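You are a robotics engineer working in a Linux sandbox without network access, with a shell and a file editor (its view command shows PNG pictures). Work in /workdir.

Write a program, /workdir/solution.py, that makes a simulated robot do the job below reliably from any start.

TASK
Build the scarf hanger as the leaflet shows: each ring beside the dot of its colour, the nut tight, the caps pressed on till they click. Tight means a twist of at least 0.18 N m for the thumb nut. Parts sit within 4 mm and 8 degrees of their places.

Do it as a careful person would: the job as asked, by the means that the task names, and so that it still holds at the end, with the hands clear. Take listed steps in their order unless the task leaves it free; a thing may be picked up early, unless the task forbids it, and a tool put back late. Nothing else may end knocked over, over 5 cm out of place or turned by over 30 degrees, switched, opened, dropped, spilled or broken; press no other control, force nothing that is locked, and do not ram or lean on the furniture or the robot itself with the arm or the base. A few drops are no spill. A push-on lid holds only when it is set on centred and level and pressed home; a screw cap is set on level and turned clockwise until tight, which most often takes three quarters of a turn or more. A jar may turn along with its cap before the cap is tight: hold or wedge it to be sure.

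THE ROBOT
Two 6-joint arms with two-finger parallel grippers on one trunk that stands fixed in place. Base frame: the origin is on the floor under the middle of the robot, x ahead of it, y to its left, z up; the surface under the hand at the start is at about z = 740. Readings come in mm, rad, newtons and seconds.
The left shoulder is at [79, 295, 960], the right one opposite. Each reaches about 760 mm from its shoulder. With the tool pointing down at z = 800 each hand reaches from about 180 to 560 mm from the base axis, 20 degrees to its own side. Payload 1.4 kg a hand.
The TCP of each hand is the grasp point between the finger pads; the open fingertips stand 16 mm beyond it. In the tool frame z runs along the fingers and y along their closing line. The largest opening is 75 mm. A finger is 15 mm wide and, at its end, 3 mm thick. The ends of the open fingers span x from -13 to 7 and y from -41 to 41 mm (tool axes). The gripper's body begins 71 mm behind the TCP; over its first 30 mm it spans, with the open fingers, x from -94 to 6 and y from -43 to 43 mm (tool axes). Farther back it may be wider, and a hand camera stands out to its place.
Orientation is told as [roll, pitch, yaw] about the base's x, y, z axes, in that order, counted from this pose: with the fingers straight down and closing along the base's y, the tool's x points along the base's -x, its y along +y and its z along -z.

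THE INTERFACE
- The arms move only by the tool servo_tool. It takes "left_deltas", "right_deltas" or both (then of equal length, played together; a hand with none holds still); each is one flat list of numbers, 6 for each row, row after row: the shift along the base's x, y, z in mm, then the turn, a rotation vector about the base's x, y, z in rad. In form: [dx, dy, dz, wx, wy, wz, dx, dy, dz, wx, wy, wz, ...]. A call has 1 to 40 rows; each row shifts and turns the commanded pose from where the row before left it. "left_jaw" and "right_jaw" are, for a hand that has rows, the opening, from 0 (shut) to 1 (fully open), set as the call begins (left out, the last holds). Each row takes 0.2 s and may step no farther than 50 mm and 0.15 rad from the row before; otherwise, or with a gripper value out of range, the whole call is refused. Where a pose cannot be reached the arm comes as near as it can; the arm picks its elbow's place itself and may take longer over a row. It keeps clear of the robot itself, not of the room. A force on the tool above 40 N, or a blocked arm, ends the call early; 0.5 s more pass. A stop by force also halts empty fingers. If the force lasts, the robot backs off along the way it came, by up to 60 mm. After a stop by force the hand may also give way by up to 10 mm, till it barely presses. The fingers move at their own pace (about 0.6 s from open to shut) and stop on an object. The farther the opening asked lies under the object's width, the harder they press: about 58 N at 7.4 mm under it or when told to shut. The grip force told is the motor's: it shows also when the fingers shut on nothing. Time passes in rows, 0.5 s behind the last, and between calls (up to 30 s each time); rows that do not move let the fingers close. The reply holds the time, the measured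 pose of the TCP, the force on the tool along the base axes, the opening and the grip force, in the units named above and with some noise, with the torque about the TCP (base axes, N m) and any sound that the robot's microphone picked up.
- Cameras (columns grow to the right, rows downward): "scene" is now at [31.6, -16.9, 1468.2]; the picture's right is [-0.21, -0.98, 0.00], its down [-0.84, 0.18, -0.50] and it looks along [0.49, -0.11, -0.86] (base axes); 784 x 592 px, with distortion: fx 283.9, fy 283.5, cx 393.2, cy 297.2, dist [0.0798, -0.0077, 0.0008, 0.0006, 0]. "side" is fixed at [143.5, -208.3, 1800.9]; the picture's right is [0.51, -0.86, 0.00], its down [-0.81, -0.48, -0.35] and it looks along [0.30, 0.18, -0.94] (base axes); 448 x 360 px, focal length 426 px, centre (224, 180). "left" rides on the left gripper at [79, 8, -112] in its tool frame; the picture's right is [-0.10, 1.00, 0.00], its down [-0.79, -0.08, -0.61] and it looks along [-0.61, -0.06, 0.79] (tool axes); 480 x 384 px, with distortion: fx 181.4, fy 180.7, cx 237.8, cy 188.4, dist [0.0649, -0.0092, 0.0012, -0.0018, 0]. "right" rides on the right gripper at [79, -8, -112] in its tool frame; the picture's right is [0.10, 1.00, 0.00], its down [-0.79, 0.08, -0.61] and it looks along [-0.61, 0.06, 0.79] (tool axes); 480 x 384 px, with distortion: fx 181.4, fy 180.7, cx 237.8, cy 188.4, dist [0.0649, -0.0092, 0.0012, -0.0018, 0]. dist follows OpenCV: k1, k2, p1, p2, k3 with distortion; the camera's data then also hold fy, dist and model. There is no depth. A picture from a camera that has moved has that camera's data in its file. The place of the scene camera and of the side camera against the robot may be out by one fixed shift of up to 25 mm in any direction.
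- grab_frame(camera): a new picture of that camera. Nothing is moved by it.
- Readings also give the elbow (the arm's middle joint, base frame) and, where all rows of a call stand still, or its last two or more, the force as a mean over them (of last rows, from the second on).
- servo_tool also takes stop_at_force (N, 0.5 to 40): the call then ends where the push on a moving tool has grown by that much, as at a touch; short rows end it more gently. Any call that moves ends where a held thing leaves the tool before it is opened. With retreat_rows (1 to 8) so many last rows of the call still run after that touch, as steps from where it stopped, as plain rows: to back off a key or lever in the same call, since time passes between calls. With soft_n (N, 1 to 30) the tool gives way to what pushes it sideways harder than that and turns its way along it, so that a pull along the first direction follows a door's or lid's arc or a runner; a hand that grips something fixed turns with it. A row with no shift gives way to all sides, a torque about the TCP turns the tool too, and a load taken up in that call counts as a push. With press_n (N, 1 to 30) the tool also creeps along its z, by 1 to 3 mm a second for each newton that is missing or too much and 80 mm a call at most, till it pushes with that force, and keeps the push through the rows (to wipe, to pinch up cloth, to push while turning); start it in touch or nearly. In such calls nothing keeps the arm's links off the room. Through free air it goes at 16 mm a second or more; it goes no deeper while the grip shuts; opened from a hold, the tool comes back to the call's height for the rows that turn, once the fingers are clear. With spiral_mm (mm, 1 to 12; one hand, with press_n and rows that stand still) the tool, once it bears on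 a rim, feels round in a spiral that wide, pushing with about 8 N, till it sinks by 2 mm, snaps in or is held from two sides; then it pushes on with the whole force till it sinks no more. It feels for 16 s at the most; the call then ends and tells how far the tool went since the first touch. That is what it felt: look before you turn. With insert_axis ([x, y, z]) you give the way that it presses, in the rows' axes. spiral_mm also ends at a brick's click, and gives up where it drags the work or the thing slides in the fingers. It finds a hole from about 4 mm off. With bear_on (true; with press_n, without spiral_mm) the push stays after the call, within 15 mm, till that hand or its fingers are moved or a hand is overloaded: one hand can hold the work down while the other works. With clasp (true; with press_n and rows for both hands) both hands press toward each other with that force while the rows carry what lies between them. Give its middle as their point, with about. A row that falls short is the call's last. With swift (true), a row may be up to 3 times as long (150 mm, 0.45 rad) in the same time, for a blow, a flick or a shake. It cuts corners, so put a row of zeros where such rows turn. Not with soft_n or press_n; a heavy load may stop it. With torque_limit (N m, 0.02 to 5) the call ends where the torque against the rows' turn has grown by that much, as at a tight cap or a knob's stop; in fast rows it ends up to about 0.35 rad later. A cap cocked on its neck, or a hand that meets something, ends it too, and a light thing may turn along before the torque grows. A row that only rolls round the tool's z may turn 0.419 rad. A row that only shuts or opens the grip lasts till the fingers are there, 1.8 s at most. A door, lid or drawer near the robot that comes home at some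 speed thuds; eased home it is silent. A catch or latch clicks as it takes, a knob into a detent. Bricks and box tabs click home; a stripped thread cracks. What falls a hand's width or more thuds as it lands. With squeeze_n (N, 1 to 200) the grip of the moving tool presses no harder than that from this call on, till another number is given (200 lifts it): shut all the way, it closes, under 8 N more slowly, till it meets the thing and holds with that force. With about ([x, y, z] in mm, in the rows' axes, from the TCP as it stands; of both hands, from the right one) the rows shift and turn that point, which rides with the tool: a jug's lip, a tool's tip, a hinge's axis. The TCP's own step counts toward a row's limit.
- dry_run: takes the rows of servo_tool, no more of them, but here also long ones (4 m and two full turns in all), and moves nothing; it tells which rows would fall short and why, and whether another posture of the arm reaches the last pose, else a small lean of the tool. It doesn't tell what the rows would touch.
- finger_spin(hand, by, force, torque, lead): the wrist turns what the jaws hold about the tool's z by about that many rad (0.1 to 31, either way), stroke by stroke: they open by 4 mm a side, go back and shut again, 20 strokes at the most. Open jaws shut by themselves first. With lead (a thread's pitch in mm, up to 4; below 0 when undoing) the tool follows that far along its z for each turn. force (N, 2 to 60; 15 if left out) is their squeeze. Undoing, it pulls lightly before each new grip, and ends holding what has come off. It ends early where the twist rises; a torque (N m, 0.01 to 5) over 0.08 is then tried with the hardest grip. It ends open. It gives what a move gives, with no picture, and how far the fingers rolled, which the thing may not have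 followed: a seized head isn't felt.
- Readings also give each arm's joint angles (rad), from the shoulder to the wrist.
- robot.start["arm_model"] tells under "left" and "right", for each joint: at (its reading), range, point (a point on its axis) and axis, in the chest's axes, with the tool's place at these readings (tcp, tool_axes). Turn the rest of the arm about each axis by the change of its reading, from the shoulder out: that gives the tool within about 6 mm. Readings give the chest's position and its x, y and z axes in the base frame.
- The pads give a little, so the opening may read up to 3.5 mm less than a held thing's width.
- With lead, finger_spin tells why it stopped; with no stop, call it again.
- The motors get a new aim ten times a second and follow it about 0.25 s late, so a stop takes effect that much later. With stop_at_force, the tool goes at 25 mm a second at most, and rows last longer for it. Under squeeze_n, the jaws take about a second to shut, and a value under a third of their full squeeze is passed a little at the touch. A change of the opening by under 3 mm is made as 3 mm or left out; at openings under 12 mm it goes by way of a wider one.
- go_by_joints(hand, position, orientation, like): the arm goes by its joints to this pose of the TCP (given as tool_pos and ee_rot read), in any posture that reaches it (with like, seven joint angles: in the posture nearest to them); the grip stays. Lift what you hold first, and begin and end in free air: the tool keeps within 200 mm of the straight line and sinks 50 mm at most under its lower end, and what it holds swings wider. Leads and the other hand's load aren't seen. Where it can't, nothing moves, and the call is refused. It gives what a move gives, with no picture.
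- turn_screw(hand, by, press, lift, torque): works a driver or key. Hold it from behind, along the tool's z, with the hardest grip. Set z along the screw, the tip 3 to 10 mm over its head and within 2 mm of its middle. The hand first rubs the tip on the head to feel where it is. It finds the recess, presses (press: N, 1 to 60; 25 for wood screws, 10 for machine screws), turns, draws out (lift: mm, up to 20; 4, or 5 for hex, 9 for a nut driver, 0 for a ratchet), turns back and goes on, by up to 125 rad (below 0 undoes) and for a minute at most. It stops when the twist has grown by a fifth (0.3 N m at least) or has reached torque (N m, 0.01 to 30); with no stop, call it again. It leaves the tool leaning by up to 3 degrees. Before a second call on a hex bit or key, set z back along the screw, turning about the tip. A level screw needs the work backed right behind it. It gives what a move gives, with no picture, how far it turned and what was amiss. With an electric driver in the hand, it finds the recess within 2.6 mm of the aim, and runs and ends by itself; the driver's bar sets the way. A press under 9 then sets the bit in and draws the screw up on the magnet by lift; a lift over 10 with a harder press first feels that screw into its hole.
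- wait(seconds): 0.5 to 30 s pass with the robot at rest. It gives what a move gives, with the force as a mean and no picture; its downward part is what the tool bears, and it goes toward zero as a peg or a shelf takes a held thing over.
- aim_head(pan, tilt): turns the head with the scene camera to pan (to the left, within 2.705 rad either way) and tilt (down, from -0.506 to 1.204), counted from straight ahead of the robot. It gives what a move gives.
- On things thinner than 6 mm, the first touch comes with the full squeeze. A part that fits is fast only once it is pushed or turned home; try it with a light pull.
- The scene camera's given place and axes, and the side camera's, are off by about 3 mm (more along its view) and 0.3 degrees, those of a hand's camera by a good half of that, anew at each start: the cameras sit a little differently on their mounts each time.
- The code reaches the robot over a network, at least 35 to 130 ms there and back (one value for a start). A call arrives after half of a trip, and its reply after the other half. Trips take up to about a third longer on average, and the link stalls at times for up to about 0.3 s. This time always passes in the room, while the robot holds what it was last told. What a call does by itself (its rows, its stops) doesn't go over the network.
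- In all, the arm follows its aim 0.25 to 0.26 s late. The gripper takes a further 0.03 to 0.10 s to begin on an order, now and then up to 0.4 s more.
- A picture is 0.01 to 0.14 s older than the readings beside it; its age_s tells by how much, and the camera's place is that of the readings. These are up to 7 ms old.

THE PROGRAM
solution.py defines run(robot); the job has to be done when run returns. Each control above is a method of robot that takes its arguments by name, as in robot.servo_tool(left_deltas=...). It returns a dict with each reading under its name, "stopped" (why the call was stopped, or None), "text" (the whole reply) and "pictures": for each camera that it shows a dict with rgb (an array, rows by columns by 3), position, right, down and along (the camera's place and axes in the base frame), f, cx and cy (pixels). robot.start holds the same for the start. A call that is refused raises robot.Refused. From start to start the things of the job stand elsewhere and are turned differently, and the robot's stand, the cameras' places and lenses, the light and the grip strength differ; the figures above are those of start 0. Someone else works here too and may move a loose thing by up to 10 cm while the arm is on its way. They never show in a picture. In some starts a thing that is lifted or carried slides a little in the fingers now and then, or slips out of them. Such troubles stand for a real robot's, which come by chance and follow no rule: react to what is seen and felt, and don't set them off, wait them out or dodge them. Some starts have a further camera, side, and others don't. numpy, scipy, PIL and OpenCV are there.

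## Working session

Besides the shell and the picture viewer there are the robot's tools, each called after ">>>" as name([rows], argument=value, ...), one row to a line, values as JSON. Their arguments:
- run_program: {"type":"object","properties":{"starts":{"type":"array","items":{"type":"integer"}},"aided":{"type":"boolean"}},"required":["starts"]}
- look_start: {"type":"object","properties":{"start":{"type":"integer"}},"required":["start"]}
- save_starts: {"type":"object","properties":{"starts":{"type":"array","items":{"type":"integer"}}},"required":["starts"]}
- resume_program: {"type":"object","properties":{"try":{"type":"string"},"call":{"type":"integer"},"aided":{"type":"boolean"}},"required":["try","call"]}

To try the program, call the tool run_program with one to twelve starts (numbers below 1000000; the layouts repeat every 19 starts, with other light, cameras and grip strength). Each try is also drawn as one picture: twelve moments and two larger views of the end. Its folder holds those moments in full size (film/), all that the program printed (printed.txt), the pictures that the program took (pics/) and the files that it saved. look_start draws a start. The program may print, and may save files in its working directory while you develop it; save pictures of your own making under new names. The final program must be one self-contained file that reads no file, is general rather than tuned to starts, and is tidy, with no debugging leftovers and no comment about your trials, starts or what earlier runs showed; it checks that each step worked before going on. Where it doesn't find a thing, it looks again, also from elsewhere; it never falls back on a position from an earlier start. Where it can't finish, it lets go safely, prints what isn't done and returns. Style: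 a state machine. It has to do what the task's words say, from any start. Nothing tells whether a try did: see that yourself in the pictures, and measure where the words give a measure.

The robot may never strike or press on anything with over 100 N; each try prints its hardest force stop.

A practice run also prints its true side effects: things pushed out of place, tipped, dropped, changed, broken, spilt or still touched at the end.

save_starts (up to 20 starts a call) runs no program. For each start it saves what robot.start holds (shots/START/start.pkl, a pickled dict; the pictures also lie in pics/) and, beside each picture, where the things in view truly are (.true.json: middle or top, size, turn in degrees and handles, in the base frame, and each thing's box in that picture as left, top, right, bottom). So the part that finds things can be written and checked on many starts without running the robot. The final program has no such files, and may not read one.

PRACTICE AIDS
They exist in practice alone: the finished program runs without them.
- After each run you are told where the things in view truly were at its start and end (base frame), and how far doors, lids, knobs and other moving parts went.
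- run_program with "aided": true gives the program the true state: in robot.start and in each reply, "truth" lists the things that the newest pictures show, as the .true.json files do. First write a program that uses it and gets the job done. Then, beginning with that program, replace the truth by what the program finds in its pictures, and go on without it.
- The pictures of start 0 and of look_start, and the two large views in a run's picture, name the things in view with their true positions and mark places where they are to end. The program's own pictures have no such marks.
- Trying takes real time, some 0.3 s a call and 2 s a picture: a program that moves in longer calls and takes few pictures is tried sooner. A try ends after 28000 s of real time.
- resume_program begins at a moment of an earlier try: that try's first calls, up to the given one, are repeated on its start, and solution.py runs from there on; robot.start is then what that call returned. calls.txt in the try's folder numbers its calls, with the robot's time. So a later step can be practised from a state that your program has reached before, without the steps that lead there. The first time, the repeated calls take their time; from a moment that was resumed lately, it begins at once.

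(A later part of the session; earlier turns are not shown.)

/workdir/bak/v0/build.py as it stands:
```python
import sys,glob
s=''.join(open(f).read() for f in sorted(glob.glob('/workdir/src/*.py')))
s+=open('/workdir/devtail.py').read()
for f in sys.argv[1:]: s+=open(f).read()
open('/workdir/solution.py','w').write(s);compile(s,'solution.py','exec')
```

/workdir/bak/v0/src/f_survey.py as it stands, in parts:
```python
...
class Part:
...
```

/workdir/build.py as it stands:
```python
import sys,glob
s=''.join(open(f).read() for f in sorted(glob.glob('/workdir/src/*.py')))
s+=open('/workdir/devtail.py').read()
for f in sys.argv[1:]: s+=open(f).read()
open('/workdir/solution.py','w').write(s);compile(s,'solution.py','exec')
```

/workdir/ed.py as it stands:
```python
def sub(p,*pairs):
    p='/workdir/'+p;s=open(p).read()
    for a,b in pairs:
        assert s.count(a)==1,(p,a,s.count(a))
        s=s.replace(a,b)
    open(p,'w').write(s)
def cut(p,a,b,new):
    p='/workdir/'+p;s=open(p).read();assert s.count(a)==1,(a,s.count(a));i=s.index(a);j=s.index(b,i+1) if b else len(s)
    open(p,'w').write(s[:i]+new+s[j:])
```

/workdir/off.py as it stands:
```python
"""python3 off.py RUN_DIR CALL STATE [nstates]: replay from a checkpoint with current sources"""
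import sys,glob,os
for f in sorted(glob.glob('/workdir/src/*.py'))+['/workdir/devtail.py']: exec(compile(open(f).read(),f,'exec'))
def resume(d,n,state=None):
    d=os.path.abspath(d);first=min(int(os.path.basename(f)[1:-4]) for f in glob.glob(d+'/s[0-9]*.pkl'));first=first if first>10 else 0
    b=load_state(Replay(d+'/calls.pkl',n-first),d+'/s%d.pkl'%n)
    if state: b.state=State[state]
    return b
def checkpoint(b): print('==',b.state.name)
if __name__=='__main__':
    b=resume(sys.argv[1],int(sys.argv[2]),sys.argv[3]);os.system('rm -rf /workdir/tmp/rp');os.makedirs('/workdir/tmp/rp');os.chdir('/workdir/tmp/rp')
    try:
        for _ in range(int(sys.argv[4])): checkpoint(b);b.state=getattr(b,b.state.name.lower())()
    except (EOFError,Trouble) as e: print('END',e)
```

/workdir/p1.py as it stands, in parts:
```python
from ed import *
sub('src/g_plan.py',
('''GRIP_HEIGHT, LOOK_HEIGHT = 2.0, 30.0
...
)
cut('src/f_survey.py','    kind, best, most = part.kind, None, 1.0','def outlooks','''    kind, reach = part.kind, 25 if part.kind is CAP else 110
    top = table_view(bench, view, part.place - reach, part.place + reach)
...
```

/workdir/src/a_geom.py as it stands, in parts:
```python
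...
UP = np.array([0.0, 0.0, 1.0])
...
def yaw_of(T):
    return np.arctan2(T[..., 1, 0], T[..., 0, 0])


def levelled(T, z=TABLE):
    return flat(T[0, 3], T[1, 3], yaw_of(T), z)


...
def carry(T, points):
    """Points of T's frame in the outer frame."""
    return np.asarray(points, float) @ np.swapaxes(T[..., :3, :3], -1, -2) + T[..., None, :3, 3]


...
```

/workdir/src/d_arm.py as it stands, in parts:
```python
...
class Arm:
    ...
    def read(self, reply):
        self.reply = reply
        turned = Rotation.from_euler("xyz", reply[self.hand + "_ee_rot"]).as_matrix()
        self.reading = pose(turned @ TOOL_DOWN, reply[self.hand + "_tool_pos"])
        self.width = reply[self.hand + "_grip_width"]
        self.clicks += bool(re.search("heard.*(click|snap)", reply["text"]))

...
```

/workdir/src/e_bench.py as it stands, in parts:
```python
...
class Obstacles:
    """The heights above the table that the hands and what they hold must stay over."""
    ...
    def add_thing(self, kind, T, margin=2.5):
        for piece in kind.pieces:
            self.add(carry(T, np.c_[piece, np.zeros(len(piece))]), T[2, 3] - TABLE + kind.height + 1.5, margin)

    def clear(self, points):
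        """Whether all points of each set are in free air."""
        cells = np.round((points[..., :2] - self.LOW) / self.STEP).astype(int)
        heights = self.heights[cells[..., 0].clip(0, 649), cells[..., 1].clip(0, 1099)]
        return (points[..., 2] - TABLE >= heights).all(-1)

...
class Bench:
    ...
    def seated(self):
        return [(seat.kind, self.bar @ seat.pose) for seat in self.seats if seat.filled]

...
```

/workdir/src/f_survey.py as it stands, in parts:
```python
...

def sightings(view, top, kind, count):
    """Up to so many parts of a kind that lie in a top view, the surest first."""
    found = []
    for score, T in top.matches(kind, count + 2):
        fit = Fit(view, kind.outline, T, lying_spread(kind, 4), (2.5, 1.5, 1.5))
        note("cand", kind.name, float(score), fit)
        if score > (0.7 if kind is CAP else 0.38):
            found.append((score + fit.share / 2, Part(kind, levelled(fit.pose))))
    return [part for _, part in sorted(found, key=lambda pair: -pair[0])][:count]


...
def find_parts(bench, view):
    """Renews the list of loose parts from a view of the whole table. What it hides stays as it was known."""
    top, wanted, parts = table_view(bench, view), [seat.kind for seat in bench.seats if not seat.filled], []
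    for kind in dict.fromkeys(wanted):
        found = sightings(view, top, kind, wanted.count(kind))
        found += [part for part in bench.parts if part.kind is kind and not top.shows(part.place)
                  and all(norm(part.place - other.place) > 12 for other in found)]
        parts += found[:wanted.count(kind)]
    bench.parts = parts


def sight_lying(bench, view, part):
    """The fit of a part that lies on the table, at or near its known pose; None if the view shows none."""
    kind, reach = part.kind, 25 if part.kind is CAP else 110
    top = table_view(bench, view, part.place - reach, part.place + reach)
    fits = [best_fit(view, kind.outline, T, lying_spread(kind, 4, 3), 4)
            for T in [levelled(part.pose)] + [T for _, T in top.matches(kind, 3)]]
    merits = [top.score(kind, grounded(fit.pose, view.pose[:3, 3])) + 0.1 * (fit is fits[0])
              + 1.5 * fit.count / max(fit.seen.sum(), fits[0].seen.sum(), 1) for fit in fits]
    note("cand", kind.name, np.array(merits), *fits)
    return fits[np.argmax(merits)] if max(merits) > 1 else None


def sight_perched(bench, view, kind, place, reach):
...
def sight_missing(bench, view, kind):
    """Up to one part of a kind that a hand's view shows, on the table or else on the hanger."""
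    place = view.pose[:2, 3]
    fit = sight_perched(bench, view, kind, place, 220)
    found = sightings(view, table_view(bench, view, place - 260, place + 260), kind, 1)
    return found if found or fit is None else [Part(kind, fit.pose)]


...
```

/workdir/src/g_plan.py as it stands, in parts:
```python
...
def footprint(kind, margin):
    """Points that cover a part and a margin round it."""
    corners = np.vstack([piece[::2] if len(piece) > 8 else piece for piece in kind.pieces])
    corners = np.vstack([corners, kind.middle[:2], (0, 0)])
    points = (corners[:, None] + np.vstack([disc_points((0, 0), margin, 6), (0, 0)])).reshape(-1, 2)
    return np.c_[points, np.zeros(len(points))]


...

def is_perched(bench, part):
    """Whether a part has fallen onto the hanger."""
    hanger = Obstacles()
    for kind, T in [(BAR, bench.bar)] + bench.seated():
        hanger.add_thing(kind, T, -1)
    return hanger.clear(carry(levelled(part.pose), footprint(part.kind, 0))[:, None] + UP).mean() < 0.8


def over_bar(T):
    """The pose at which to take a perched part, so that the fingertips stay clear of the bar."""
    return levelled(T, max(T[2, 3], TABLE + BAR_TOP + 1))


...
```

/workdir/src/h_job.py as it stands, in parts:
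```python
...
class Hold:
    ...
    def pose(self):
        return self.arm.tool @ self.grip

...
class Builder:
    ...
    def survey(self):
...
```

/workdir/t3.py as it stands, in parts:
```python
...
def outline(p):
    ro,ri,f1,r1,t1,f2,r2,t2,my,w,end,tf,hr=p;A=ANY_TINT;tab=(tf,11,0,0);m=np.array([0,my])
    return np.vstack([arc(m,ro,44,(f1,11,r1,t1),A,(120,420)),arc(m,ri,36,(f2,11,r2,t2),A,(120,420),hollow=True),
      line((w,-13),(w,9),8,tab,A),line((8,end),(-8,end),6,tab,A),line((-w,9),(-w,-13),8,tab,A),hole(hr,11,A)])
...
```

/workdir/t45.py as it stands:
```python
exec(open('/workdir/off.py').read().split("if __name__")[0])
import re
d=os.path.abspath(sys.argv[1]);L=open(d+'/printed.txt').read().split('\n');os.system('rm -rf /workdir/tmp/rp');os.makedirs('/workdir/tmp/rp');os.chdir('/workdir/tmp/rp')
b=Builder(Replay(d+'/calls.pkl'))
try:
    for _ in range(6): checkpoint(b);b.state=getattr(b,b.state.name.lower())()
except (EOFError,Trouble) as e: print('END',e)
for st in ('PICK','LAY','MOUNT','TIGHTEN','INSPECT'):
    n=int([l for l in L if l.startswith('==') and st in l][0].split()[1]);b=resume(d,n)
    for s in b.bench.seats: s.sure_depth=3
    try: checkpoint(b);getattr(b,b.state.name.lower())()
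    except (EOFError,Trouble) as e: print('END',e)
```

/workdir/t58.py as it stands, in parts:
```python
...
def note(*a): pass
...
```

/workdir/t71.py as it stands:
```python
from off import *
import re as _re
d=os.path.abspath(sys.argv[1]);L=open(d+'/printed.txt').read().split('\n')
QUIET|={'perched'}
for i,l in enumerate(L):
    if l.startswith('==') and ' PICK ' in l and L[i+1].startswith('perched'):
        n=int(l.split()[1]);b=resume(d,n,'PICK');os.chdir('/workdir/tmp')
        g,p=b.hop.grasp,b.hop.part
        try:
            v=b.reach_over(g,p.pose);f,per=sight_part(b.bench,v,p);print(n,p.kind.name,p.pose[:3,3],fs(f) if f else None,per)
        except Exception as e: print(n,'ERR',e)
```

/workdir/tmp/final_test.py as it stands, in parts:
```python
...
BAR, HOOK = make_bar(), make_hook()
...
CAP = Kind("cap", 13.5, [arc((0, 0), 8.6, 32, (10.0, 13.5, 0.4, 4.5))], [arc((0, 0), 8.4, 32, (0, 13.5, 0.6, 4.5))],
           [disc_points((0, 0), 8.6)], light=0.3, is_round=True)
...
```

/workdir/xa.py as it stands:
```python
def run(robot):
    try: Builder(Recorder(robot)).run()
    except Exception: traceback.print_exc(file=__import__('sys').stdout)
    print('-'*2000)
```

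```bash
cd /workdir && sed -n 205,275p runs/038_start150/printed.txt | cut -c1-150; grep -l perched runs/038*/printed.txt
```

```text
sight [0.74 0.42 6.16] [ 0.37 -0.63  0.  ]
RUBBED 4.44 [0.74 0.42] 1.89
DEPTH 4.44 [0.74 0.42] 1.89
== 280 INSPECT 542s real 518
SEATED thumb nut n90/0.87 p[376.21 -50.39 767.95] r[ 0.78  0.1  94.69] sw-0.09 [ 0.12  0.95  8.78  0.01  0.   -0.  ]
== 281 SURVEY 542s real 519
survey n180/0.67 p[395.74 -49.58 739.69] r[-0.23 -0.04 94.57] sw-0.09 ['pi', 'or', 'gr', 'bl', 'pu', 'ca', 'ca', 'ca', 'ca', 'ca']
== 283 PLAN 551s real 525
== 283 TIGHTEN 551s real 525
low [-0.2  -0.38] 2.18 -0.96
take [-0.49 -1.39 -2.52] [0.26 0.18 1.07] 27.40
stroke [374.72 -50.56  22.87  -1.29   0.  ] 0.05 0.00 [399.05 135.95   1.63  -1.49   0.7 ]
take [-3.37  1.7   1.83] [0.03 0.31 0.84] 26.70
stroke [374.22 -52.56  23.9   -1.29   0.  ] 0.02 0.00 [399.15 135.46   1.92  -1.49   0.7 ]
take [-4.05  1.3   2.39] [-1.02  1.31 -0.83] 26.40
stroke [374.07 -50.35  24.85  -1.3   -0.01] 0.00 0.00 [399.17 135.34   2.22  -1.49   0.7 ]
take [-3.25  0.64  2.61] [-0.9   0.22 -0.99] 26.70
stroke [374.24 -49.75  24.8   -1.29  -0.01] 0.00 0.00 [399.17 135.36   2.41  -1.49   0.7 ]
take [-4.64  2.18  2.4 ] [ 0.44  0.27 -0.03] 27.10
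stroke [374.13 -51.36  24.49  -1.3    0.  ] 0.03 0.00 [399.26 135.25   2.62  -1.5    0.7 ]
take [-4.34  1.5   2.23] [ 0.32  0.81 -0.33] 27.40
stroke [374.72 -51.03  24.38  -1.29  -0.  ] 0.02 0.00 [399.4  135.25   2.8   -1.49   0.7 ]
take [-3.04  1.85  2.66] [ 0.22 -0.27 -0.64] 27.10
stroke [374.   -51.54  24.58  -1.3   -0.  ] 0.05 0.00 [399.4  134.95   3.    -1.49   0.7 ]
take [-3.86  2.03  2.  ] [-0.82  0.41 -1.92] 26.70
stroke [374.59 -49.81  25.75  -1.3   -0.01] 0.03 0.00 [399.61 134.95   3.19  -1.49   0.7 ]
take [-3.11  2.67  2.1 ] [-0.54 -0.23 -0.07] 26.40
stroke [374.97 -50.48  24.03  -1.29  -0.  ] 0.06 0.00 [399.59 134.97   3.3   -1.5    0.7 ]
take [-3.54  1.91  2.48] [0.64 0.58 0.66] 27.10
  TEXT 358 stopped in row 32 (right hand): the torque grew by the amount asked; the commanded pose is now the measured one
stroke [372.74 -50.82  23.29  -1.2   -0.  ] -0.02 0.12 [399.71 135.06   3.29  -1.49   0.7 ]
take [-5.68  2.66  2.47] [-1.7  -0.09 -0.21] 26.70
twist [375.87 -51.26  25.33   2.45   0.  ] 0.05 [399.99 135.24   3.5   -1.5    0.7 ]
twist [375.47 -51.28  25.47   2.38   0.  ] 0.14 [400.09 135.24   3.5   -1.5    0.7 ]
twist [375.16 -50.96  25.29   2.31   0.01] 0.09 [400.32 135.23   3.59  -1.49   0.7 ]
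twist [374.27 -50.19  25.33   2.23   0.01] -0.01 [400.32 135.23   3.59  -1.49   0.7 ]
twist [374.98 -49.71  25.12   2.16   0.01] -0.04 [400.32 135.23   3.59  -1.49   0.7 ]
twist [374.89 -49.91  25.12   2.11   0.01] 0.10 [400.42 135.23   3.59  -1.49   0.7 ]
twist [374.04 -49.71  25.69   2.04   0.01] 0.14 [401.14 134.54   3.86  -1.5    0.7 ]
twist [373.53 -49.37  25.57   1.98   0.01] 0.18 [401.37 134.54   3.94  -1.49   0.7 ]
twist [372.62 -48.95  25.45   1.91   0.  ] 0.23 [402.22 134.52   3.91  -1.49   0.7 ]
twist [372.31 -48.82  25.54   1.85   0.  ] 0.28 [403.79 134.3    4.36  -1.49   0.71]
twist [371.83 -48.38  25.72   1.79   0.  ] 0.26 [405.15 133.9    4.6   -1.49   0.71]
twist [370.22 -47.88  25.82   1.72   0.  ] 0.32 [407.35 133.57   5.12  -1.49   0.71]
twist [369.32 -47.61  26.03   1.66   0.  ] 0.46 [407.78 133.47   5.2   -1.49   0.71]
stroke [369.32 -47.61  26.03   1.66   0.  ] 0.49 0.46 [407.78 133.47   5.2   -1.49   0.71]
SEATED thumb nut n78/0.78 p[368.15 -51.39 764.76] r[ 0.09 -1.61 88.22] sw-0.27 [-1.95 -0.78  4.53 -0.   -0.03 -0.  ]
EXC 
Trying to turn the nut tight: the nut does not come down tight.
== 381 RECOVER 824s real 808
== 381 SURVEY 824s real 808
survey n162/0.60 p[385.31 -50.19 740.28] r[-0.17 -0.14 88.17] sw-0.05 ['pi', 'or', 'gr', 'bl', 'pu', 'ca', 'ca', 'ca', 'ca', 'ca']
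== 384 PLAN 841s real 819
== 384 TIGHTEN 841s real 819
low [-1.21 -0.6 ] 2.18 1.57
take [-1.61  0.01 -3.98] [-0.34  0.41  1.83] 26.70
  TEXT 403 stopped in row 3 (left hand): the torque grew by the amount asked; the commanded pose is now the measured one
stroke [370.31 -48.06  21.98   0.86   0.01] -0.08 0.12 [ 394.54 -236.78    4.39    1.53    0.7 ]
take [ 2.57 -2.32  3.23] [ 1.24 -1.72 -1.14] 26.40
twist [366.44 -49.33  25.36   1.04  -0.  ] 0.00 [ 394.43 -236.88    4.19    1.53    0.7 ]
twist [365.99 -48.7   25.33   0.96  -0.  ] -0.03 [ 394.43 -236.88    4.19    1.53    0.7 ]
twist [366.33 -49.16  25.3    0.9   -0.  ] 0.00 [ 394.33 -236.88    4.19    1.53    0.7 ]
twist [367.98 -49.71  25.1    0.85  -0.  ] 0.14 [ 390.55 -236.54    4.03    1.53    0.7 ]
twist [371.94 -48.28  25.46   0.8    0.  ] 0.22 [ 387.64 -236.73    4.29    1.53    0.7 ]
twist [375.98 -49.29  25.8    0.74   0.01] 0.30 [ 384.3  -236.59    4.36    1.53    0.7 ]
twist [379.74 -49.72  26.82   0.68   0.03] 0.36 [ 380.84 -236.27    4.12    1.53    0.7 ]
twist [382.13 -51.08  26.68   0.63   0.03] 0.44 [ 377.02 -236.35    3.89    1.53    0.7 ]
stroke [382.13 -51.08  26.68   0.63   0.03] 0.49 0.44 [ 377.02 -236.35    3.89    1.53    0.7 ]
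SEATED thumb nut n68/0.79 p[384.03 -50.04 762.4 ] r[-0.28 -1.11 78.92] sw-0.11 [-0.16  0.98  2.74 -0.01 -0.02 -0.  ]
== 421 SURVEY 904s real 878
survey n159/0.59 p[402.59 -53.03 740.48] r[-0.31 -0.08 78.77] sw-0.08 ['pi', 'or', 'gr', 'bl', 'pu', 'ca', 'ca', 'ca', 'ca', 'ca']
runs/038_start152/printed.txt
```

```bash
cd /workdir && python3 - <<'E'
import glob,re,numpy as np
a=[];b=[];ns=[]
for f in sorted(glob.glob('runs/03[1238]_*/printed.txt')):
    L=open(f).read().split('\n');n=0
    for i,l in enumerate(L):
        if l.startswith('stroke'): n+=1
        if l.startswith('SEATED thumb'):
            z=float(re.findall(r'\[([^\]]*)\]$',l)[0].split()[2])
            (a if L[i-1].startswith('stroke') else b).append(z)
    ns.append(n)
print('after',np.sort(a));print('before',np.sort(b));print(sorted(ns))
E
cat > p_ed.py <<'E'
from ed import *
sub('src/f_survey.py',
('def sightings(view, top, kind, count):','def sightings(bench, view, top, kind, count):'),
('''        note("cand", kind.name, float(score), fit)
        if score > (0.7 if kind is CAP else 0.38):
            found.append((score + fit.share / 2, Part(kind, levelled(fit.pose))))
''','''        part = Part(kind, levelled(fit.pose))
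        note("cand", kind.name, float(score), fit)
        if score > (0.7 if kind is CAP else 0.38):
            found.append((score + fit.share / 2 - share_on_hanger(bench, part), part))
'''),
('found = sightings(view, top, kind, wanted','found = sightings(bench, view, top, kind, wanted'),
('found = sightings(view, table_view','found = sightings(bench, view, table_view'),
('''    note("cand", kind.name, np.array(merits), *fits)
    return fits[np.argmax(merits)] if max(merits) > 1 else None
''','''    note("cand", kind.name, np.array(merits), *fits)
    doubts = [share_on_hanger(bench, Part(kind, fit.pose)) for fit in fits]
    return fits[np.argmax(np.subtract(merits, doubts))] if max(merits) > 1 else None
'''))
cut('src/g_plan.py','def is_perched(','def over_bar(','''def share_on_hanger(bench, part):
    """How much of a part, seen from above, lies within the hanger's outline."""
    hanger = Obstacles()
    for kind, T in [(BAR, bench.bar)] + bench.seated():
        hanger.add_thing(kind, T, -1)
    return 1 - hanger.clear(carry(levelled(part.pose), footprint(part.kind, 0))[:, None] + UP).mean()


def is_perched(bench, part):
    """Whether a part has fallen onto the hanger."""
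    return share_on_hanger(bench, part) > 0.2


''')
E
python3 p_ed.py; python3 t71.py runs/038_start152; cat > t72.py <<'E'
from off import *
b=resume('runs/038_start152',82,'SURVEY');os.chdir('/workdir/tmp');QUIET.discard('cand')
t=time.time();b.survey();print(time.time()-t);p=b.bench.parts[0];print(p.pose[:3,3],np.degrees(yaw_of(p.pose)),share_on_hanger(b.bench,p))
t=time.time();[share_on_hanger(b.bench,p) for _ in range(10)];print((time.time()-t)/10)
E
python3 t72.py | grep -v "cand [a-gi-z]"
```

```text
after [-0.88 -0.61 -0.47 -0.09  0.71  0.76  0.81  0.92  0.98  0.99  1.03  1.07
  1.17  1.17  1.2   1.3   1.47  1.53  1.54  1.64  1.69  1.71  1.72  1.73
  1.76  1.77  1.81  2.    2.24  2.4   2.41  2.43  2.49  2.49  2.55  2.67
  2.69  2.72  2.74  2.87  2.95  3.01  3.11  3.12  3.29  3.94  4.53]
before [5.23 5.4  5.56 5.91 5.95 5.99 6.11 6.11 6.14 6.25 6.41 6.42 6.47 6.77
 6.77 6.81 6.85 6.87 6.91 7.15 7.24 7.25 7.26 7.37 7.48 7.56 7.56 7.58
 7.61 7.63 7.63 7.63 7.67 7.75 7.89 7.94 7.97 8.05 8.06 8.12 8.59 8.71
 8.78 8.87 8.94 8.98]
[0, 0, 11, 11, 11, 11, 11, 11, 11, 11, 12, 12, 12, 12, 12, 12, 12, 12, 12, 12, 12, 12, 12, 12, 12, 12, 12, 12, 12, 12, 12, 12, 12, 12, 12, 12, 12, 12, 13, 13, 13, 13, 14, 22, 22, 25, 27, 34]
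84 hook [367.01  82.28 752.  ] n50/0.56 p[289.67  91.34 740.96] r[ -0.04   0.04 -41.35] sw0.11 False
88 hook [367.03  82.26 752.  ] n95/0.73 p[335.25  74.86 740.01] r[-0.15  0.2   0.14] sw-0.02 False
92 hook [366.94  82.26 752.  ] n68/0.71 p[335.31  73.56 740.57] r[-0.14  0.02  0.58] sw0.04 False
96 hook [366.86  82.21 752.  ] n86/0.69 p[334.65  74.3  740.71] r[-0.09  0.07 -0.05] sw0.10 False
100 hook [369.53  83.64 752.  ] n95/0.77 p[335.08  74.39 740.14] r[-0.13  0.15  0.01] sw-0.03 False
104 hook [367.03  82.26 752.  ] n89/0.63 p[334.28  75.36 741.87] r[-0.11  0.21  0.35] sw-0.03 False
110 hook [369.54  83.69 752.  ] n98/0.75 p[335.04  74.25 740.63] r[-0.21  0.15 -0.08] sw0.00 False
114 hook [369.54  83.66 752.  ] n60/0.65 p[370.16  84.6  739.9 ] r[-0.01  0.09 31.83] sw-0.05 False
118 hook [366.93  82.27 752.  ] n98/0.76 p[334.84  74.32 740.52] r[-0.33  0.21  0.09] sw0.03 False
122 hook [366.95  82.2  752.  ] n98/0.72 p[335.14  74.45 740.38] r[-0.38  0.26  0.06] sw-0.02 False
126 hook [366.92  82.27 752.  ] n95/0.79 p[334.75  74.44 740.38] r[-0.09  0.02  0.54] sw0.11 False
cand hook 0.63 n70/0.79 p[367.01  82.28 739.65] r[ 0.04  0.07 28.82] sw0.21
cand hook 0.58 n113/0.80 p[334.57  74.04 739.43] r[-0.09  0.14  0.2 ] sw0.23
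cand hook 0.53 n74/0.74 p[352.18  76.3  739.7 ] r[ 0.02  0.1  15.37] sw0.19
survey n196/0.68 p[395.5  -99.81 741.14] r[  0.23   0.02 -90.23] sw-0.10 ['ho', 'cl', 'th', 'pi', 'or', 'gr', 'bl', 'pu', 'ca', 'ca', 'ca', 'ca', 'ca']
0.7634785175323486
[334.57  74.04 740.  ] 0.20294168609128838 0.0
0.0012408733367919923
```

```bash
cd /workdir && rm -rf bak/src_039; cp -r src bak/src_039; python3 final.py tmp/clean.py; python3 build.py xa.py; timeout 500 python3 t45.py runs/038_start149 2>&1 | tail -5 | cut -c1-150
```

```text
unused explore
unused calibrate
unused pick
unused inspect
unused tighten
unused recover
unused finish
attrs never read set()
2139 lines
twist [447.33 -40.17  26.61   1.72   0.  ] 0.38 [434.32 136.82   8.56  -1.58   0.71]
stroke [447.33 -40.17  26.61   1.72   0.  ] 0.42 0.38 [434.32 136.82   8.56  -1.58   0.71]
SEATED thumb nut n70/0.71 p[445.14 -42.09 762.14] r[  0.38  -0.06 -97.27] sw-0.10 [0.67 0.24 0.99 0.   0.   0.  ]
== INSPECT
SEATED hook n86/0.75 p[454.09 -42.28 740.23] r[ -0.74   0.67 -90.32] sw-0.01 [ 0.2  -0.1   0.12 -0.01  0.01 -0.  ]
```

>>> run_program(starts=[154,156,157,159,160,161,162,170,171,172,174,177])

```text
start 154: the program ran to its end; ended at 1443 s after 786 calls; force stops 0; side effects: none; picture: runs/039_start154/film.png
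truly, at the start (base frame, mm): hanger bar middle [352.0, 105.0, 755.0], turned 91.0 degrees; hanger ring middle [370.0, -418.0, 746.0], turned -94.0 degrees; hanger ring middle [564.0, -240.0, 746.0], turned 41.0 degrees; hanger ring middle [320.0, -160.0, 746.0], turned 75.0 degrees; hanger ring middle [333.0, -279.0, 746.0], turned -59.0 degrees; hanger ring middle [446.0, -250.0, 746.0], turned -80.0 degrees; hanger hook middle [458.0, 406.0, 746.0], turned -39.0 degrees; clamp disc middle [593.0, 389.0, 744.0], turned 30.0 degrees; thumb nut middle [457.0, 170.0, 746.0], turned 168.0 degrees; ring cap middle [278.0, 211.0, 747.0], turned 96.0 degrees; ring cap middle [456.0, 280.0, 747.0], turned 51.0 degrees; ring cap middle [312.0, 420.0, 747.0], turned 150.0 degrees; ring cap middle [310.0, 358.0, 747.0], turned -148.0 degrees; ring cap middle [361.0, 411.0, 747.0], turned -171.0 degrees; lip balm middle [240.0, -575.0, 772.0], turned -90.0 degrees; scarf slide middle [275.0, -650.0, 750.0], turned -90.0 degrees
truly, at the end (base frame, mm): hanger bar middle [370.0, 103.0, 756.0], turned 81.0 degrees; hanger ring middle [403.0, -58.0, 746.0], turned 83.0 degrees; hanger ring middle [415.0, 19.0, 746.0], turned 83.0 degrees; hanger ring middle [426.0, 95.0, 746.0], turned 81.0 degrees; hanger ring middle [438.0, 173.0, 746.0], turned 82.0 degrees; hanger ring middle [449.0, 250.0, 746.0], turned 82.0 degrees; hanger hook middle [310.0, 113.0, 746.0], turned 82.0 degrees; clamp disc middle [353.0, 106.0, 756.0], turned -108.0 degrees; thumb nut middle [353.0, 106.0, 766.0], turned -114.0 degrees; ring cap middle [372.0, -55.0, 758.0], turned 94.0 degrees; ring cap middle [384.0, 22.0, 758.0], turned 51.0 degrees; ring cap middle [395.0, 100.0, 758.0],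 turned 150.0 degrees; ring cap middle [407.0, 177.0, 758.0], turned -149.0 degrees; ring cap middle [419.0, 254.0, 758.0], turned -172.0 degrees; lip balm middle [240.0, -575.0, 772.0], turned -90.0 degrees; rolled undercap middle [160.0, -575.0, 775.0], turned -90.0 degrees
.  ] 15.50
slid [ 0.44  0.   -0.02] [-0.02  1.29 -0.  ]
sight [ 0.36 -0.18  3.43] [ 1.09  0.1  -0.  ]
SUNK 0 4.67 [ 0.36 -0.18] 1.33 [0. 0.]
DEPTH 4.67 [ 0.36 -0.18] 1.33
  press 12.72 3.46 4.40
  press 12.25 5.69 8.90
  press 11.54 7.93 13.20
  press 11.04 9.74 17.70
  TEXT 781 heard: snap
  press 9.82 11.88 21.40
== 784 SURVEY 1436s real 1044
survey n123/0.98 p[361.49 100.44 739.28] r[-0.06 -0.14 81.25] sw-0.03 []
== 786 PLAN 1443s real 1048
== 786 FINISH 1443s real 1048
The hanger is built.
----------------------------------------------------------------------------------------------------------------------------------------------------------------------------------------------------------------------------------------------------------------------------------------------------------------------------------------------------------------------------------------------------------------------------------------------------------------------------------------------------------------------------------------------------------------------------------------------------------------------------------------------------------------------------------------------------------------------------------------------------------------------------------------------------------------------------------------------------------------------------------------------------------------------------------------------------------------------------------------------------------------------------------------------------------------------------------------------------------------------------------------------------------------------------------------------------------------------------------------------------------------------------------------------------------------------------------------------------------------------------------------------------------------------------------------------------------------------------------------------------------------------------------------------------------------------------------------------------------------------------------------------------------------------------------------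----------------------------------------------------------------------------------------------------------------------------------------------------------------------------------------------------------------------------------------------------------------------------------------------------------------------------------------------------------------------------------------

start 156: the program ran to its end; ended at 1721 s after 872 calls; force stops 0; side effects: none; picture: runs/039_start156/film.png
truly, at the start (base frame, mm): hanger bar middle [300.0, 2.0, 755.0], turned -90.0 degrees; hanger ring middle [409.0, -441.0, 746.0], turned -98.0 degrees; hanger ring middle [513.0, -327.0, 746.0], turned -66.0 degrees; hanger ring middle [307.0, -310.0, 746.0], turned 8.0 degrees; hanger ring middle [240.0, -430.0, 746.0], turned -9.0 degrees; hanger ring middle [401.0, -306.0, 746.0], turned 173.0 degrees; hanger hook middle [483.0, 386.0, 746.0], turned -67.0 degrees; clamp disc middle [485.0, 269.0, 744.0], turned -32.0 degrees; thumb nut middle [410.0, 88.0, 746.0], turned 44.0 degrees; ring cap middle [310.0, 299.0, 747.0], turned -158.0 degrees; ring cap middle [250.0, 280.0, 747.0], turned -122.0 degrees; ring cap middle [262.0, 357.0, 747.0], turned 88.0 degrees; ring cap middle [371.0, 230.0, 747.0], turned -27.0 degrees; ring cap middle [349.0, 353.0, 747.0], turned 45.0 degrees; leaflet middle [528.0, 2.0, 888.0], turned -90.0 degrees; red tape gun middle [124.0, 584.0, 769.0], turned 10.0 degrees
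truly, at the end (base frame, mm): hanger bar middle [346.0, 38.0, 756.0], turned -90.0 degrees; hanger ring middle [289.0, 193.0, 746.0], turned -89.0 degrees; hanger ring middle [289.0, 116.0, 746.0], turned -91.0 degrees; hanger ring middle [289.0, 38.0, 746.0], turned -90.0 degrees; hanger ring middle [289.0, -40.0, 746.0], turned -91.0 degrees; hanger ring middle [289.0, -118.0, 746.0], turned -90.0 degrees; hanger hook middle [406.0, 39.0, 746.0], turned -88.0 degrees; clamp disc middle [363.0, 38.0, 756.0], turned -17.0 degrees; thumb nut middle [364.0, 38.0, 766.0], turned 41.0 degrees; ring cap middle [320.0, -118.0, 758.0], turned -154.0 degrees; ring cap middle [320.0, -40.0, 758.0], turned -116.0 degrees; ring cap middle [321.0, 38.0, 758.0], turned 94.0 degrees; ring cap middle [321.0, 194.0, 758.0], turned -20.0 degrees; ring cap middle [321.0, 116.0, 758.0], turned 52.0 degrees; red tape gun middle [124.0, 584.0, 769.0], turned 10.0 degrees; lip balm middle [190.0, -625.0, 772.0], turned -90.0 degrees
  0.  ]
sight [-0.2   0.33  1.83] [-0.8   1.2   0.01]
RUBBED 6.27 [-0.2   0.33] -0.11
DEPTH 6.27 [-0.2   0.33] -0.11
  press 13.45 1.89 3.60
  press 13.13 4.53 8.30
  press 12.72 4.86 12.90
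  press 12.51 5.25 17.70
  press 12.18 6.96 22.40
  press 11.89 9.12 27.10
  TEXT 866 heard: snap
  press 10.68 10.00 30.90
== 869 SURVEY 1710s real 1223
survey n116/0.88 p[341.17  27.55 740.29] r[ -0.02   0.04 -90.15] sw-0.05 []
== 872 PLAN 1720s real 1229
== 872 FINISH 1720s real 1229
The hanger is built.
--------------------------------------------------------------------------------------------------------------------------------------------------------------------------------------------------------------------------------------------------------------------------------------------------------------------------------------------------------------------------------------------------------------------------------------------------------------------------------------------------------------------------------------------------------------------------------------------------------------------------------------------------------------------------------------------------------------------------------------------------------------------------------------------------------------------------------------------------------------------------------------------------------------------------------------------------------------------------------------------------------------------------------------------------------------------------------------------------------------------------------------------------------------------------------------------------------------------------------------------------------------------------------------------------------------------------------------------------------------------------------------------------------------------------------------------------------------------------------------------------------------------------------------------------------------------------------------------------------------------------------------------------------------------------------------------------------------------------------------------------------------------------------------------------------------------------------------------------------------------------------------------------------------------------------------------------------------------------------------------------------------------------------------------------------------------------------

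start 157: the program ran to its end; ended at 1612 s after 841 calls; force stops 0; side effects: none; picture: runs/039_start157/film.png
truly, at the start (base frame, mm): hanger bar middle [451.0, -67.0, 755.0], turned -71.0 degrees; hanger ring middle [554.0, -478.0, 746.0], turned -58.0 degrees; hanger ring middle [665.0, -403.0, 746.0], turned 83.0 degrees; hanger ring middle [446.0, -375.0, 746.0], turned -99.0 degrees; hanger ring middle [430.0, -487.0, 746.0], turned -38.0 degrees; hanger ring middle [547.0, -347.0, 746.0], turned -173.0 degrees; hanger hook middle [622.0, 268.0, 746.0], turned -180.0 degrees; clamp disc middle [626.0, 167.0, 744.0], turned -74.0 degrees; thumb nut middle [533.0, 181.0, 746.0], turned 134.0 degrees; ring cap middle [395.0, 178.0, 747.0], turned 74.0 degrees; ring cap middle [470.0, 160.0, 747.0], turned -130.0 degrees; ring cap middle [457.0, 200.0, 747.0], turned 135.0 degrees; ring cap middle [474.0, 312.0, 747.0], turned -155.0 degrees; ring cap middle [414.0, 233.0, 747.0], turned -62.0 degrees; red tape gun middle [274.0, 484.0, 769.0], turned 10.0 degrees; brown carton right top flap middle [325.0, 710.0, 744.0], turned to -0.0 degrees (shut 90.0, open 0.0)
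truly, at the end (base frame, mm): hanger bar middle [464.0, -101.0, 756.0], turned -90.0 degrees; hanger ring middle [407.0, 56.0, 746.0], turned -91.0 degrees; hanger ring middle [407.0, -22.0, 746.0], turned -91.0 degrees; hanger ring middle [407.0, -99.0, 746.0], turned -92.0 degrees; hanger ring middle [406.0, -178.0, 746.0], turned -91.0 degrees; hanger ring middle [406.0, -256.0, 746.0], turned -90.0 degrees; hanger hook middle [524.0, -101.0, 746.0], turned -91.0 degrees; clamp disc middle [482.0, -101.0, 756.0], turned -77.0 degrees; thumb nut middle [481.0, -101.0, 766.0], turned 92.0 degrees; ring cap middle [439.0, 55.0, 758.0], turned 82.0 degrees; ring cap middle [439.0, -23.0, 758.0], turned -123.0 degrees; ring cap middle [438.0, -257.0, 758.0], turned 93.0 degrees; ring cap middle [438.0, -179.0, 758.0], turned -149.0 degrees; ring cap middle [438.0, -101.0, 758.0], turned -92.0 degrees; red tape gun middle [274.0, 484.0, 769.0], turned 10.0 degrees; perfume roller middle [180.0, -725.0, 774.0], turned -90.0 degrees
truly, parts that move: brown carton right top flap turns from 90 (shut) to 0 (open) degrees: -0 at the start, -0 to -0 on the way, -0 at the end; brown carton right wall turns from 90 (shut) to 0 (open) degrees: 2 at the start, 2 to 2 on the way, 2 at the end
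w0.02 [-0.24 -0.03  0.  ] 15.40
slid [-0.28 -0.16 -0.01] [-0.01  0.7   0.  ]
sight [-0.08 -0.15  2.4 ] [-0.43 -0.92  0.  ]
SUNK 0 5.70 [-0.08 -0.15] 0.69 [0. 0.]
DEPTH 5.70 [-0.08 -0.15] 0.69
  press 18.13 3.76 4.60
  press 17.72 5.89 9.20
  press 17.02 8.20 13.50
  TEXT 836 heard: snap
  press 15.70 11.53 17.20
== 839 SURVEY 1604s real 1100
survey n102/0.79 p[463.04 -94.03 738.54] r[  0.13   0.01 -90.18] sw-0.11 []
== 841 PLAN 1612s real 1104
== 841 FINISH 1612s real 1104
The hanger is built.
-----------------------------------------------------------------------------------------------------------------------------------------------------------------------------------------------------------------------------------------------------------------------------------------------------------------------------------------------------------------------------------------------------------------------------------------------------------------------------------------------------------------------------------------------------------------------------------------------------------------------------------------------------------------------------------------------------------------------------------------------------------------------------------------------------------------------------------------------------------------------------------------------------------------------------------------------------------------------------------------------------------------------------------------------------------------------------------------------------------------------------------------------------------------------------------------------------------------------------------------------------------------------------------------------------------------------------------------------------------------------------------------------------------------------------------------------------------------------------------------------------------------------------------------------------------------------------------------------------------------------------------------------------------------------------------------------------------------------------------------------------------------------------------------------------------------------------------------------------------------------------------------------------------------------------------------------------------------------------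---------------------------------------------------------------------------------------------------

start 159: the program ran to its end; ended at 1348 s after 736 calls; force stops 0; side effects: none; picture: runs/039_start159/film.png
truly, at the start (base frame, mm): hanger bar middle [344.0, 27.0, 755.0], turned -98.0 degrees; hanger ring middle [560.0, -399.0, 746.0], turned -101.0 degrees; hanger ring middle [581.0, -287.0, 746.0], turned -105.0 degrees; hanger ring middle [355.0, -264.0, 746.0], turned -35.0 degrees; hanger ring middle [377.0, -418.0, 746.0], turned 62.0 degrees; hanger ring middle [457.0, -161.0, 746.0], turned 3.0 degrees; hanger hook middle [536.0, 343.0, 746.0], turned -49.0 degrees; clamp disc middle [487.0, 216.0, 744.0], turned -70.0 degrees; thumb nut middle [473.0, 145.0, 746.0], turned 146.0 degrees; ring cap middle [337.0, 296.0, 747.0], turned 154.0 degrees; ring cap middle [448.0, 279.0, 747.0], turned 71.0 degrees; ring cap middle [293.0, 323.0, 747.0], turned 62.0 degrees; ring cap middle [341.0, 257.0, 747.0], turned 67.0 degrees; ring cap middle [396.0, 399.0, 747.0], turned -127.0 degrees; lip balm middle [240.0, -625.0, 772.0], turned -90.0 degrees; scarf slide middle [275.0, -700.0, 750.0], turned -90.0 degrees
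truly, at the end (base frame, mm): hanger bar middle [386.0, 22.0, 756.0], turned -102.0 degrees; hanger ring middle [362.0, 187.0, 746.0], turned -102.0 degrees; hanger ring middle [346.0, 110.0, 746.0], turned -102.0 degrees; hanger ring middle [330.0, 34.0, 746.0], turned -102.0 degrees; hanger ring middle [314.0, -42.0, 746.0], turned -102.0 degrees; hanger ring middle [298.0, -118.0, 746.0], turned -104.0 degrees; hanger hook middle [444.0, 10.0, 746.0], turned -100.0 degrees; clamp disc middle [402.0, 18.0, 756.0], turned -116.0 degrees; thumb nut middle [403.0, 18.0, 766.0], turned 114.0 degrees; ring cap middle [329.0, -126.0, 758.0], turned 160.0 degrees; ring cap middle [361.0, 27.0, 758.0], turned 76.0 degrees; ring cap middle [393.0, 180.0, 758.0], turned 70.0 degrees; ring cap middle [345.0, -49.0, 758.0], turned 72.0 degrees; ring cap middle [377.0, 103.0, 758.0], turned -121.0 degrees; red tape gun middle [174.0, 584.0, 769.0], turned 10.0 degrees; lip balm middle [240.0, -625.0, 772.0], turned -90.0 degrees
truly, parts that move: brown carton right top flap turns from 90 (shut) to 0 (open) degrees: -0 at the start, -0 to -0 on the way, -0 at the end
]
sight [-0.18 -0.17  3.99] [-0.46  0.16  0.  ]
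SUNK 0 4.11 [-0.18 -0.17] 0.85 [0. 0.]
DEPTH 4.11 [-0.18 -0.17] 0.85
  press 13.68 1.09 5.10
  press 13.27 3.17 9.70
  press 13.04 4.68 14.50
  press 12.53 6.81 19.00
  press 12.23 7.86 23.70
  press 11.82 9.10 28.30
  TEXT 730 heard: snap
  press 10.84 10.41 32.30
== 733 SURVEY 1338s real 981
survey n134/0.91 p[381.7   10.58 739.84] r[   0.1     0.07 -102.09] sw-0.03 []
== 736 PLAN 1348s real 986
== 736 FINISH 1348s real 986
The hanger is built.
-----------------------------------------------------------------------------------------------------------------------------------------------------------------------------------------------------------------------------------------------------------------------------------------------------------------------------------------------------------------------------------------------------------------------------------------------------------------------------------------------------------------------------------------------------------------------------------------------------------------------------------------------------------------------------------------------------------------------------------------------------------------------------------------------------------------------------------------------------------------------------------------------------------------------------------------------------------------------------------------------------------------------------------------------------------------------------------------------------------------------------------------------------------------------------------------------------------------------------------------------------------------------------------------------------------------------------------------------------------------------------------------------------------------------------------------------------------------------------------------------------------------------------------------------------------------------------------------------------------------------------------------------------------------------------------------------------------------------------------------------------------------------------------------------------------------------------------------------------------------------------------------------------------------------------------------------------------------------------------------------------------------------------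---------------------------------------------------

start 160: the program ran to its end; ended at 1532 s after 833 calls; force stops 0; side effects: none; picture: runs/039_start160/film.png
truly, at the start (base frame, mm): hanger bar middle [449.0, 6.0, 755.0], turned 94.0 degrees; hanger ring middle [525.0, -459.0, 746.0], turned -126.0 degrees; hanger ring middle [620.0, -332.0, 746.0], turned -174.0 degrees; hanger ring middle [398.0, -277.0, 746.0], turned -94.0 degrees; hanger ring middle [400.0, -434.0, 746.0], turned -149.0 degrees; hanger ring middle [507.0, -290.0, 746.0], turned -80.0 degrees; hanger hook middle [570.0, 365.0, 746.0], turned 129.0 degrees; clamp disc middle [539.0, -9.0, 744.0], turned 20.0 degrees; thumb nut middle [483.0, 251.0, 746.0], turned -88.0 degrees; ring cap middle [443.0, 236.0, 747.0], turned -10.0 degrees; ring cap middle [332.0, 219.0, 747.0], turned 14.0 degrees; ring cap middle [359.0, 366.0, 747.0], turned -162.0 degrees; ring cap middle [480.0, 336.0, 747.0], turned -101.0 degrees; ring cap middle [447.0, 415.0, 747.0], turned -175.0 degrees; lip balm middle [290.0, -625.0, 772.0], turned -90.0 degrees; rolled undercap middle [210.0, -625.0, 775.0], turned -90.0 degrees
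truly, at the end (base frame, mm): hanger bar middle [424.0, 2.0, 756.0], turned 83.0 degrees; hanger ring middle [461.0, -159.0, 746.0], turned 84.0 degrees; hanger ring middle [471.0, -81.0, 746.0], turned 84.0 degrees; hanger ring middle [481.0, -4.0, 746.0], turned 83.0 degrees; hanger ring middle [491.0, 74.0, 746.0], turned 84.0 degrees; hanger ring middle [501.0, 151.0, 746.0], turned 84.0 degrees; hanger hook middle [364.0, 9.0, 746.0], turned 84.0 degrees; clamp disc middle [407.0, 4.0, 756.0], turned 42.0 degrees; thumb nut middle [407.0, 4.0, 766.0], turned -117.0 degrees; ring cap middle [440.0, -78.0, 758.0], turned -10.0 degrees; ring cap middle [430.0, -156.0, 758.0], turned 14.0 degrees; ring cap middle [459.0, 76.0, 758.0], turned -163.0 degrees; ring cap middle [450.0, -1.0, 758.0], turned -101.0 degrees; ring cap middle [469.0, 154.0, 758.0], turned -177.0 degrees; red tape gun middle [224.0, 584.0, 769.0], turned 10.0 degrees; rolled undercap middle [210.0, -625.0, 775.0], turned -90.0 degrees
 [0.39 0.03 0.  ] [-0.    0.31 -0.01]
sight [ 0.15 -0.08  3.14] [ 0.77 -0.57  0.  ]
RUBBED 4.96 [ 0.15 -0.08] 0.20
DEPTH 4.96 [ 0.15 -0.08] 0.20
  press 13.63 2.14 4.00
  press 13.33 3.41 8.70
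  press 12.92 5.86 13.30
  press 12.62 6.95 18.00
  press 12.32 8.92 22.70
  TEXT 828 heard: snap
  press 11.22 10.89 26.60
== 831 SURVEY 1524s real 1109
survey n114/0.96 p[430.87  -4.94 740.08] r[-0.07 -0.   82.87] sw-0.07 []
== 833 PLAN 1532s real 1113
== 833 FINISH 1532s real 1113
The hanger is built.
--------------------------------------------------------------------------------------------------------------------------------------------------------------------------------------------------------------------------------------------------------------------------------------------------------------------------------------------------------------------------------------------------------------------------------------------------------------------------------------------------------------------------------------------------------------------------------------------------------------------------------------------------------------------------------------------------------------------------------------------------------------------------------------------------------------------------------------------------------------------------------------------------------------------------------------------------------------------------------------------------------------------------------------------------------------------------------------------------------------------------------------------------------------------------------------------------------------------------------------------------------------------------------------------------------------------------------------------------------------------------------------------------------------------------------------------------------------------------------------------------------------------------------------------------------------------------------------------------------------------------------------------------------------------------------------------------------------------------------------------------------------------------------------------------------------------------------------------------------------------------------------------------------------------------------------------------------------------------------------------------------------------------------------------------------------------------------

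start 161: the program ran to its end; ended at 1835 s after 940 calls; force stops 0; side effects: none; picture: runs/039_start161/film.png
truly, at the start (base frame, mm): hanger bar middle [471.0, -59.0, 755.0], turned -93.0 degrees; hanger ring middle [545.0, -441.0, 746.0], turned 119.0 degrees; hanger ring middle [634.0, -306.0, 746.0], turned -101.0 degrees; hanger ring middle [356.0, -204.0, 746.0], turned -26.0 degrees; hanger ring middle [420.0, -455.0, 746.0], turned -99.0 degrees; hanger ring middle [420.0, -357.0, 746.0], turned -75.0 degrees; hanger hook middle [446.0, 355.0, 746.0], turned 72.0 degrees; clamp disc middle [577.0, 214.0, 744.0], turned -55.0 degrees; thumb nut middle [516.0, 188.0, 746.0], turned -161.0 degrees; ring cap middle [371.0, 91.0, 747.0], turned 109.0 degrees; ring cap middle [391.0, 183.0, 747.0], turned 80.0 degrees; ring cap middle [337.0, 247.0, 747.0], turned -8.0 degrees; ring cap middle [460.0, 214.0, 747.0], turned -113.0 degrees; ring cap middle [351.0, 348.0, 747.0], turned -15.0 degrees; lip balm middle [290.0, -675.0, 772.0], turned -90.0 degrees; rolled undercap middle [210.0, -675.0, 775.0], turned -90.0 degrees
truly, at the end (base frame, mm): hanger bar middle [421.0, -61.0, 756.0], turned -101.0 degrees; hanger ring middle [395.0, 104.0, 746.0], turned -100.0 degrees; hanger ring middle [380.0, 28.0, 746.0], turned -102.0 degrees; hanger ring middle [365.0, -49.0, 746.0], turned -102.0 degrees; hanger ring middle [350.0, -126.0, 746.0], turned -101.0 degrees; hanger ring middle [335.0, -202.0, 746.0], turned -101.0 degrees; hanger hook middle [480.0, -73.0, 746.0], turned -101.0 degrees; clamp disc middle [438.0, -64.0, 756.0], turned -63.0 degrees; thumb nut middle [439.0, -64.0, 766.0], turned 161.0 degrees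; ring cap middle [426.0, 97.0, 758.0], turned 102.0 degrees; ring cap middle [366.0, -209.0, 758.0], turned 75.0 degrees; ring cap middle [411.0, 21.0, 758.0], turned -12.0 degrees; ring cap middle [396.0, -56.0, 758.0], turned -119.0 degrees; ring cap middle [381.0, -132.0, 758.0], turned -19.0 degrees; red tape gun middle [224.0, 534.0, 769.0], turned 10.0 degrees; rolled undercap middle [210.0, -675.0, 775.0], turned -90.0 degrees
truly, parts that move: brown carton right wall turns from 90 (shut) to 0 (open) degrees: 2 at the start, 2 to 2 on the way, 2 at the end
91] sw0.04 [-0.03 -0.01  0.  ] 15.80
slid [ 0.48  0.24 -0.02] [ 0.02  2.05 -0.  ]
sight [-0.49 -0.22  4.21] [ 0.71  1.53 -0.01]
RUBBED 3.89 [-0.49 -0.22] 0.41
DEPTH 3.89 [-0.49 -0.22] 0.41
  press 14.67 2.87 3.20
  press 14.27 5.71 7.80
  press 13.97 8.48 12.50
  TEXT 935 heard: snap
  press 12.51 11.24 16.00
== 938 SURVEY 1828s real 1256
survey n137/0.93 p[436.34 -47.88 740.17] r[   0.16   -0.02 -101.19] sw-0.04 []
== 940 PLAN 1834s real 1259
== 940 FINISH 1834s real 1259
The hanger is built.
----------------------------------------------------------------------------------------------------------------------------------------------------------------------------------------------------------------------------------------------------------------------------------------------------------------------------------------------------------------------------------------------------------------------------------------------------------------------------------------------------------------------------------------------------------------------------------------------------------------------------------------------------------------------------------------------------------------------------------------------------------------------------------------------------------------------------------------------------------------------------------------------------------------------------------------------------------------------------------------------------------------------------------------------------------------------------------------------------------------------------------------------------------------------------------------------------------------------------------------------------------------------------------------------------------------------------------------------------------------------------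----------------------------------------------------------------------------------------------------------------------------------------------------------------------------------------------------------------------------------------------------------------------------------------------------------------------------------------------------------------------------------------------------------------------------------------------------------------------------------------------------------------------------------------------------------------------------------------------------------------------------------------------------------------------------------------------------

start 162: the program ran to its end; ended at 1926 s after 744 calls; force stops 0; side effects: none; picture: runs/039_start162/film.png
truly, at the start (base frame, mm): hanger bar middle [334.0, -24.0, 755.0], turned -81.0 degrees; hanger ring middle [511.0, -405.0, 746.0], turned -94.0 degrees; hanger ring middle [568.0, -303.0, 746.0], turned 114.0 degrees; hanger ring middle [342.0, -285.0, 746.0], turned -88.0 degrees; hanger ring middle [339.0, -429.0, 746.0], turned -15.0 degrees; hanger ring middle [455.0, -314.0, 746.0], turned -87.0 degrees; hanger hook middle [573.0, 327.0, 746.0], turned 125.0 degrees; clamp disc middle [470.0, 417.0, 744.0], turned -49.0 degrees; thumb nut middle [536.0, 237.0, 746.0], turned 165.0 degrees; ring cap middle [339.0, 266.0, 747.0], turned -72.0 degrees; ring cap middle [355.0, 221.0, 747.0], turned 98.0 degrees; ring cap middle [321.0, 308.0, 747.0], turned -54.0 degrees; ring cap middle [409.0, 384.0, 747.0], turned -38.0 degrees; ring cap middle [466.0, 353.0, 747.0], turned -103.0 degrees; lip balm middle [240.0, -625.0, 772.0], turned -90.0 degrees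; perfume roller middle [80.0, -625.0, 774.0], turned -90.0 degrees
truly, at the end (base frame, mm): hanger bar middle [309.0, -24.0, 755.0], turned -90.0 degrees; hanger ring middle [511.0, -405.0, 746.0], turned -94.0 degrees; hanger ring middle [568.0, -303.0, 746.0], turned 114.0 degrees; hanger ring middle [342.0, -285.0, 746.0], turned -88.0 degrees; hanger ring middle [339.0, -429.0, 746.0], turned -15.0 degrees; hanger ring middle [455.0, -314.0, 746.0], turned -87.0 degrees; hanger hook middle [369.0, -26.0, 746.0], turned -92.0 degrees; clamp disc middle [326.0, -24.0, 756.0], turned -100.0 degrees; thumb nut middle [327.0, -25.0, 767.0], turned 147.0 degrees; ring cap middle [339.0, 266.0, 747.0], turned -72.0 degrees; ring cap middle [355.0, 221.0, 747.0], turned 98.0 degrees; ring cap middle [321.0, 308.0, 747.0], turned -54.0 degrees; ring cap middle [409.0, 384.0, 747.0], turned -38.0 degrees; ring cap middle [466.0, 353.0, 747.0], turned -103.0 degrees; red tape gun middle [174.0, 584.0, 769.0], turned 10.0 degrees; lip balm middle [240.0, -625.0, 772.0], turned -90.0 degrees
stroke [329.96 -28.3   26.49  -1.1   -0.  ] 0.03 0.00 [290.2  153.21   4.61  -1.56   0.7 ]
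take [-0.3   1.33  0.99] [-0.21 -0.01 -0.69] 26.50
stroke [329.85 -28.83  25.6   -1.1   -0.  ] 0.00 0.00 [290.2  153.32   4.58  -1.56   0.7 ]
EXC 
Trying to turn the nut tight: the nut does not come down tight.
== 742 RECOVER 1909s real 1431
== 742 SURVEY 1909s real 1431
== 744 FINISH 1926s real 1437
Not done: thumb nut, pink ring, orange ring, green ring, blue ring, purple ring, cap, cap, cap, cap, cap.
------------------------------------------------------------------------------------------------------------------------------------------------------------------------------------------------------------------------------------------------------------------------------------------------------------------------------------------------------------------------------------------------------------------------------------------------------------------------------------------------------------------------------------------------------------------------------------------------------------------------------------------------------------------------------------------------------------------------------------------------------------------------------------------------------------------------------------------------------------------------------------------------------------------------------------------------------------------------------------------------------------------------------------------------------------------------------------------------------------------------------------------------------------------------------------------------------------------------------------------------------------------------------------------------------------------------------------------------------------------------------------------------------------------------------------------------------------------------------------------------------------------------------------------------------------------------------------------------------------------------------------------------------------------------------------------------------------------------------------------------------------------------------------------------------------------------------------------------------------------------------------------------------------------------------------------------------------------------------------------------------------------------------------------------------------------------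--------

start 170: the program ran to its end; ended at 1821 s after 932 calls; force stops 0; side effects: none; picture: runs/039_start170/film.png
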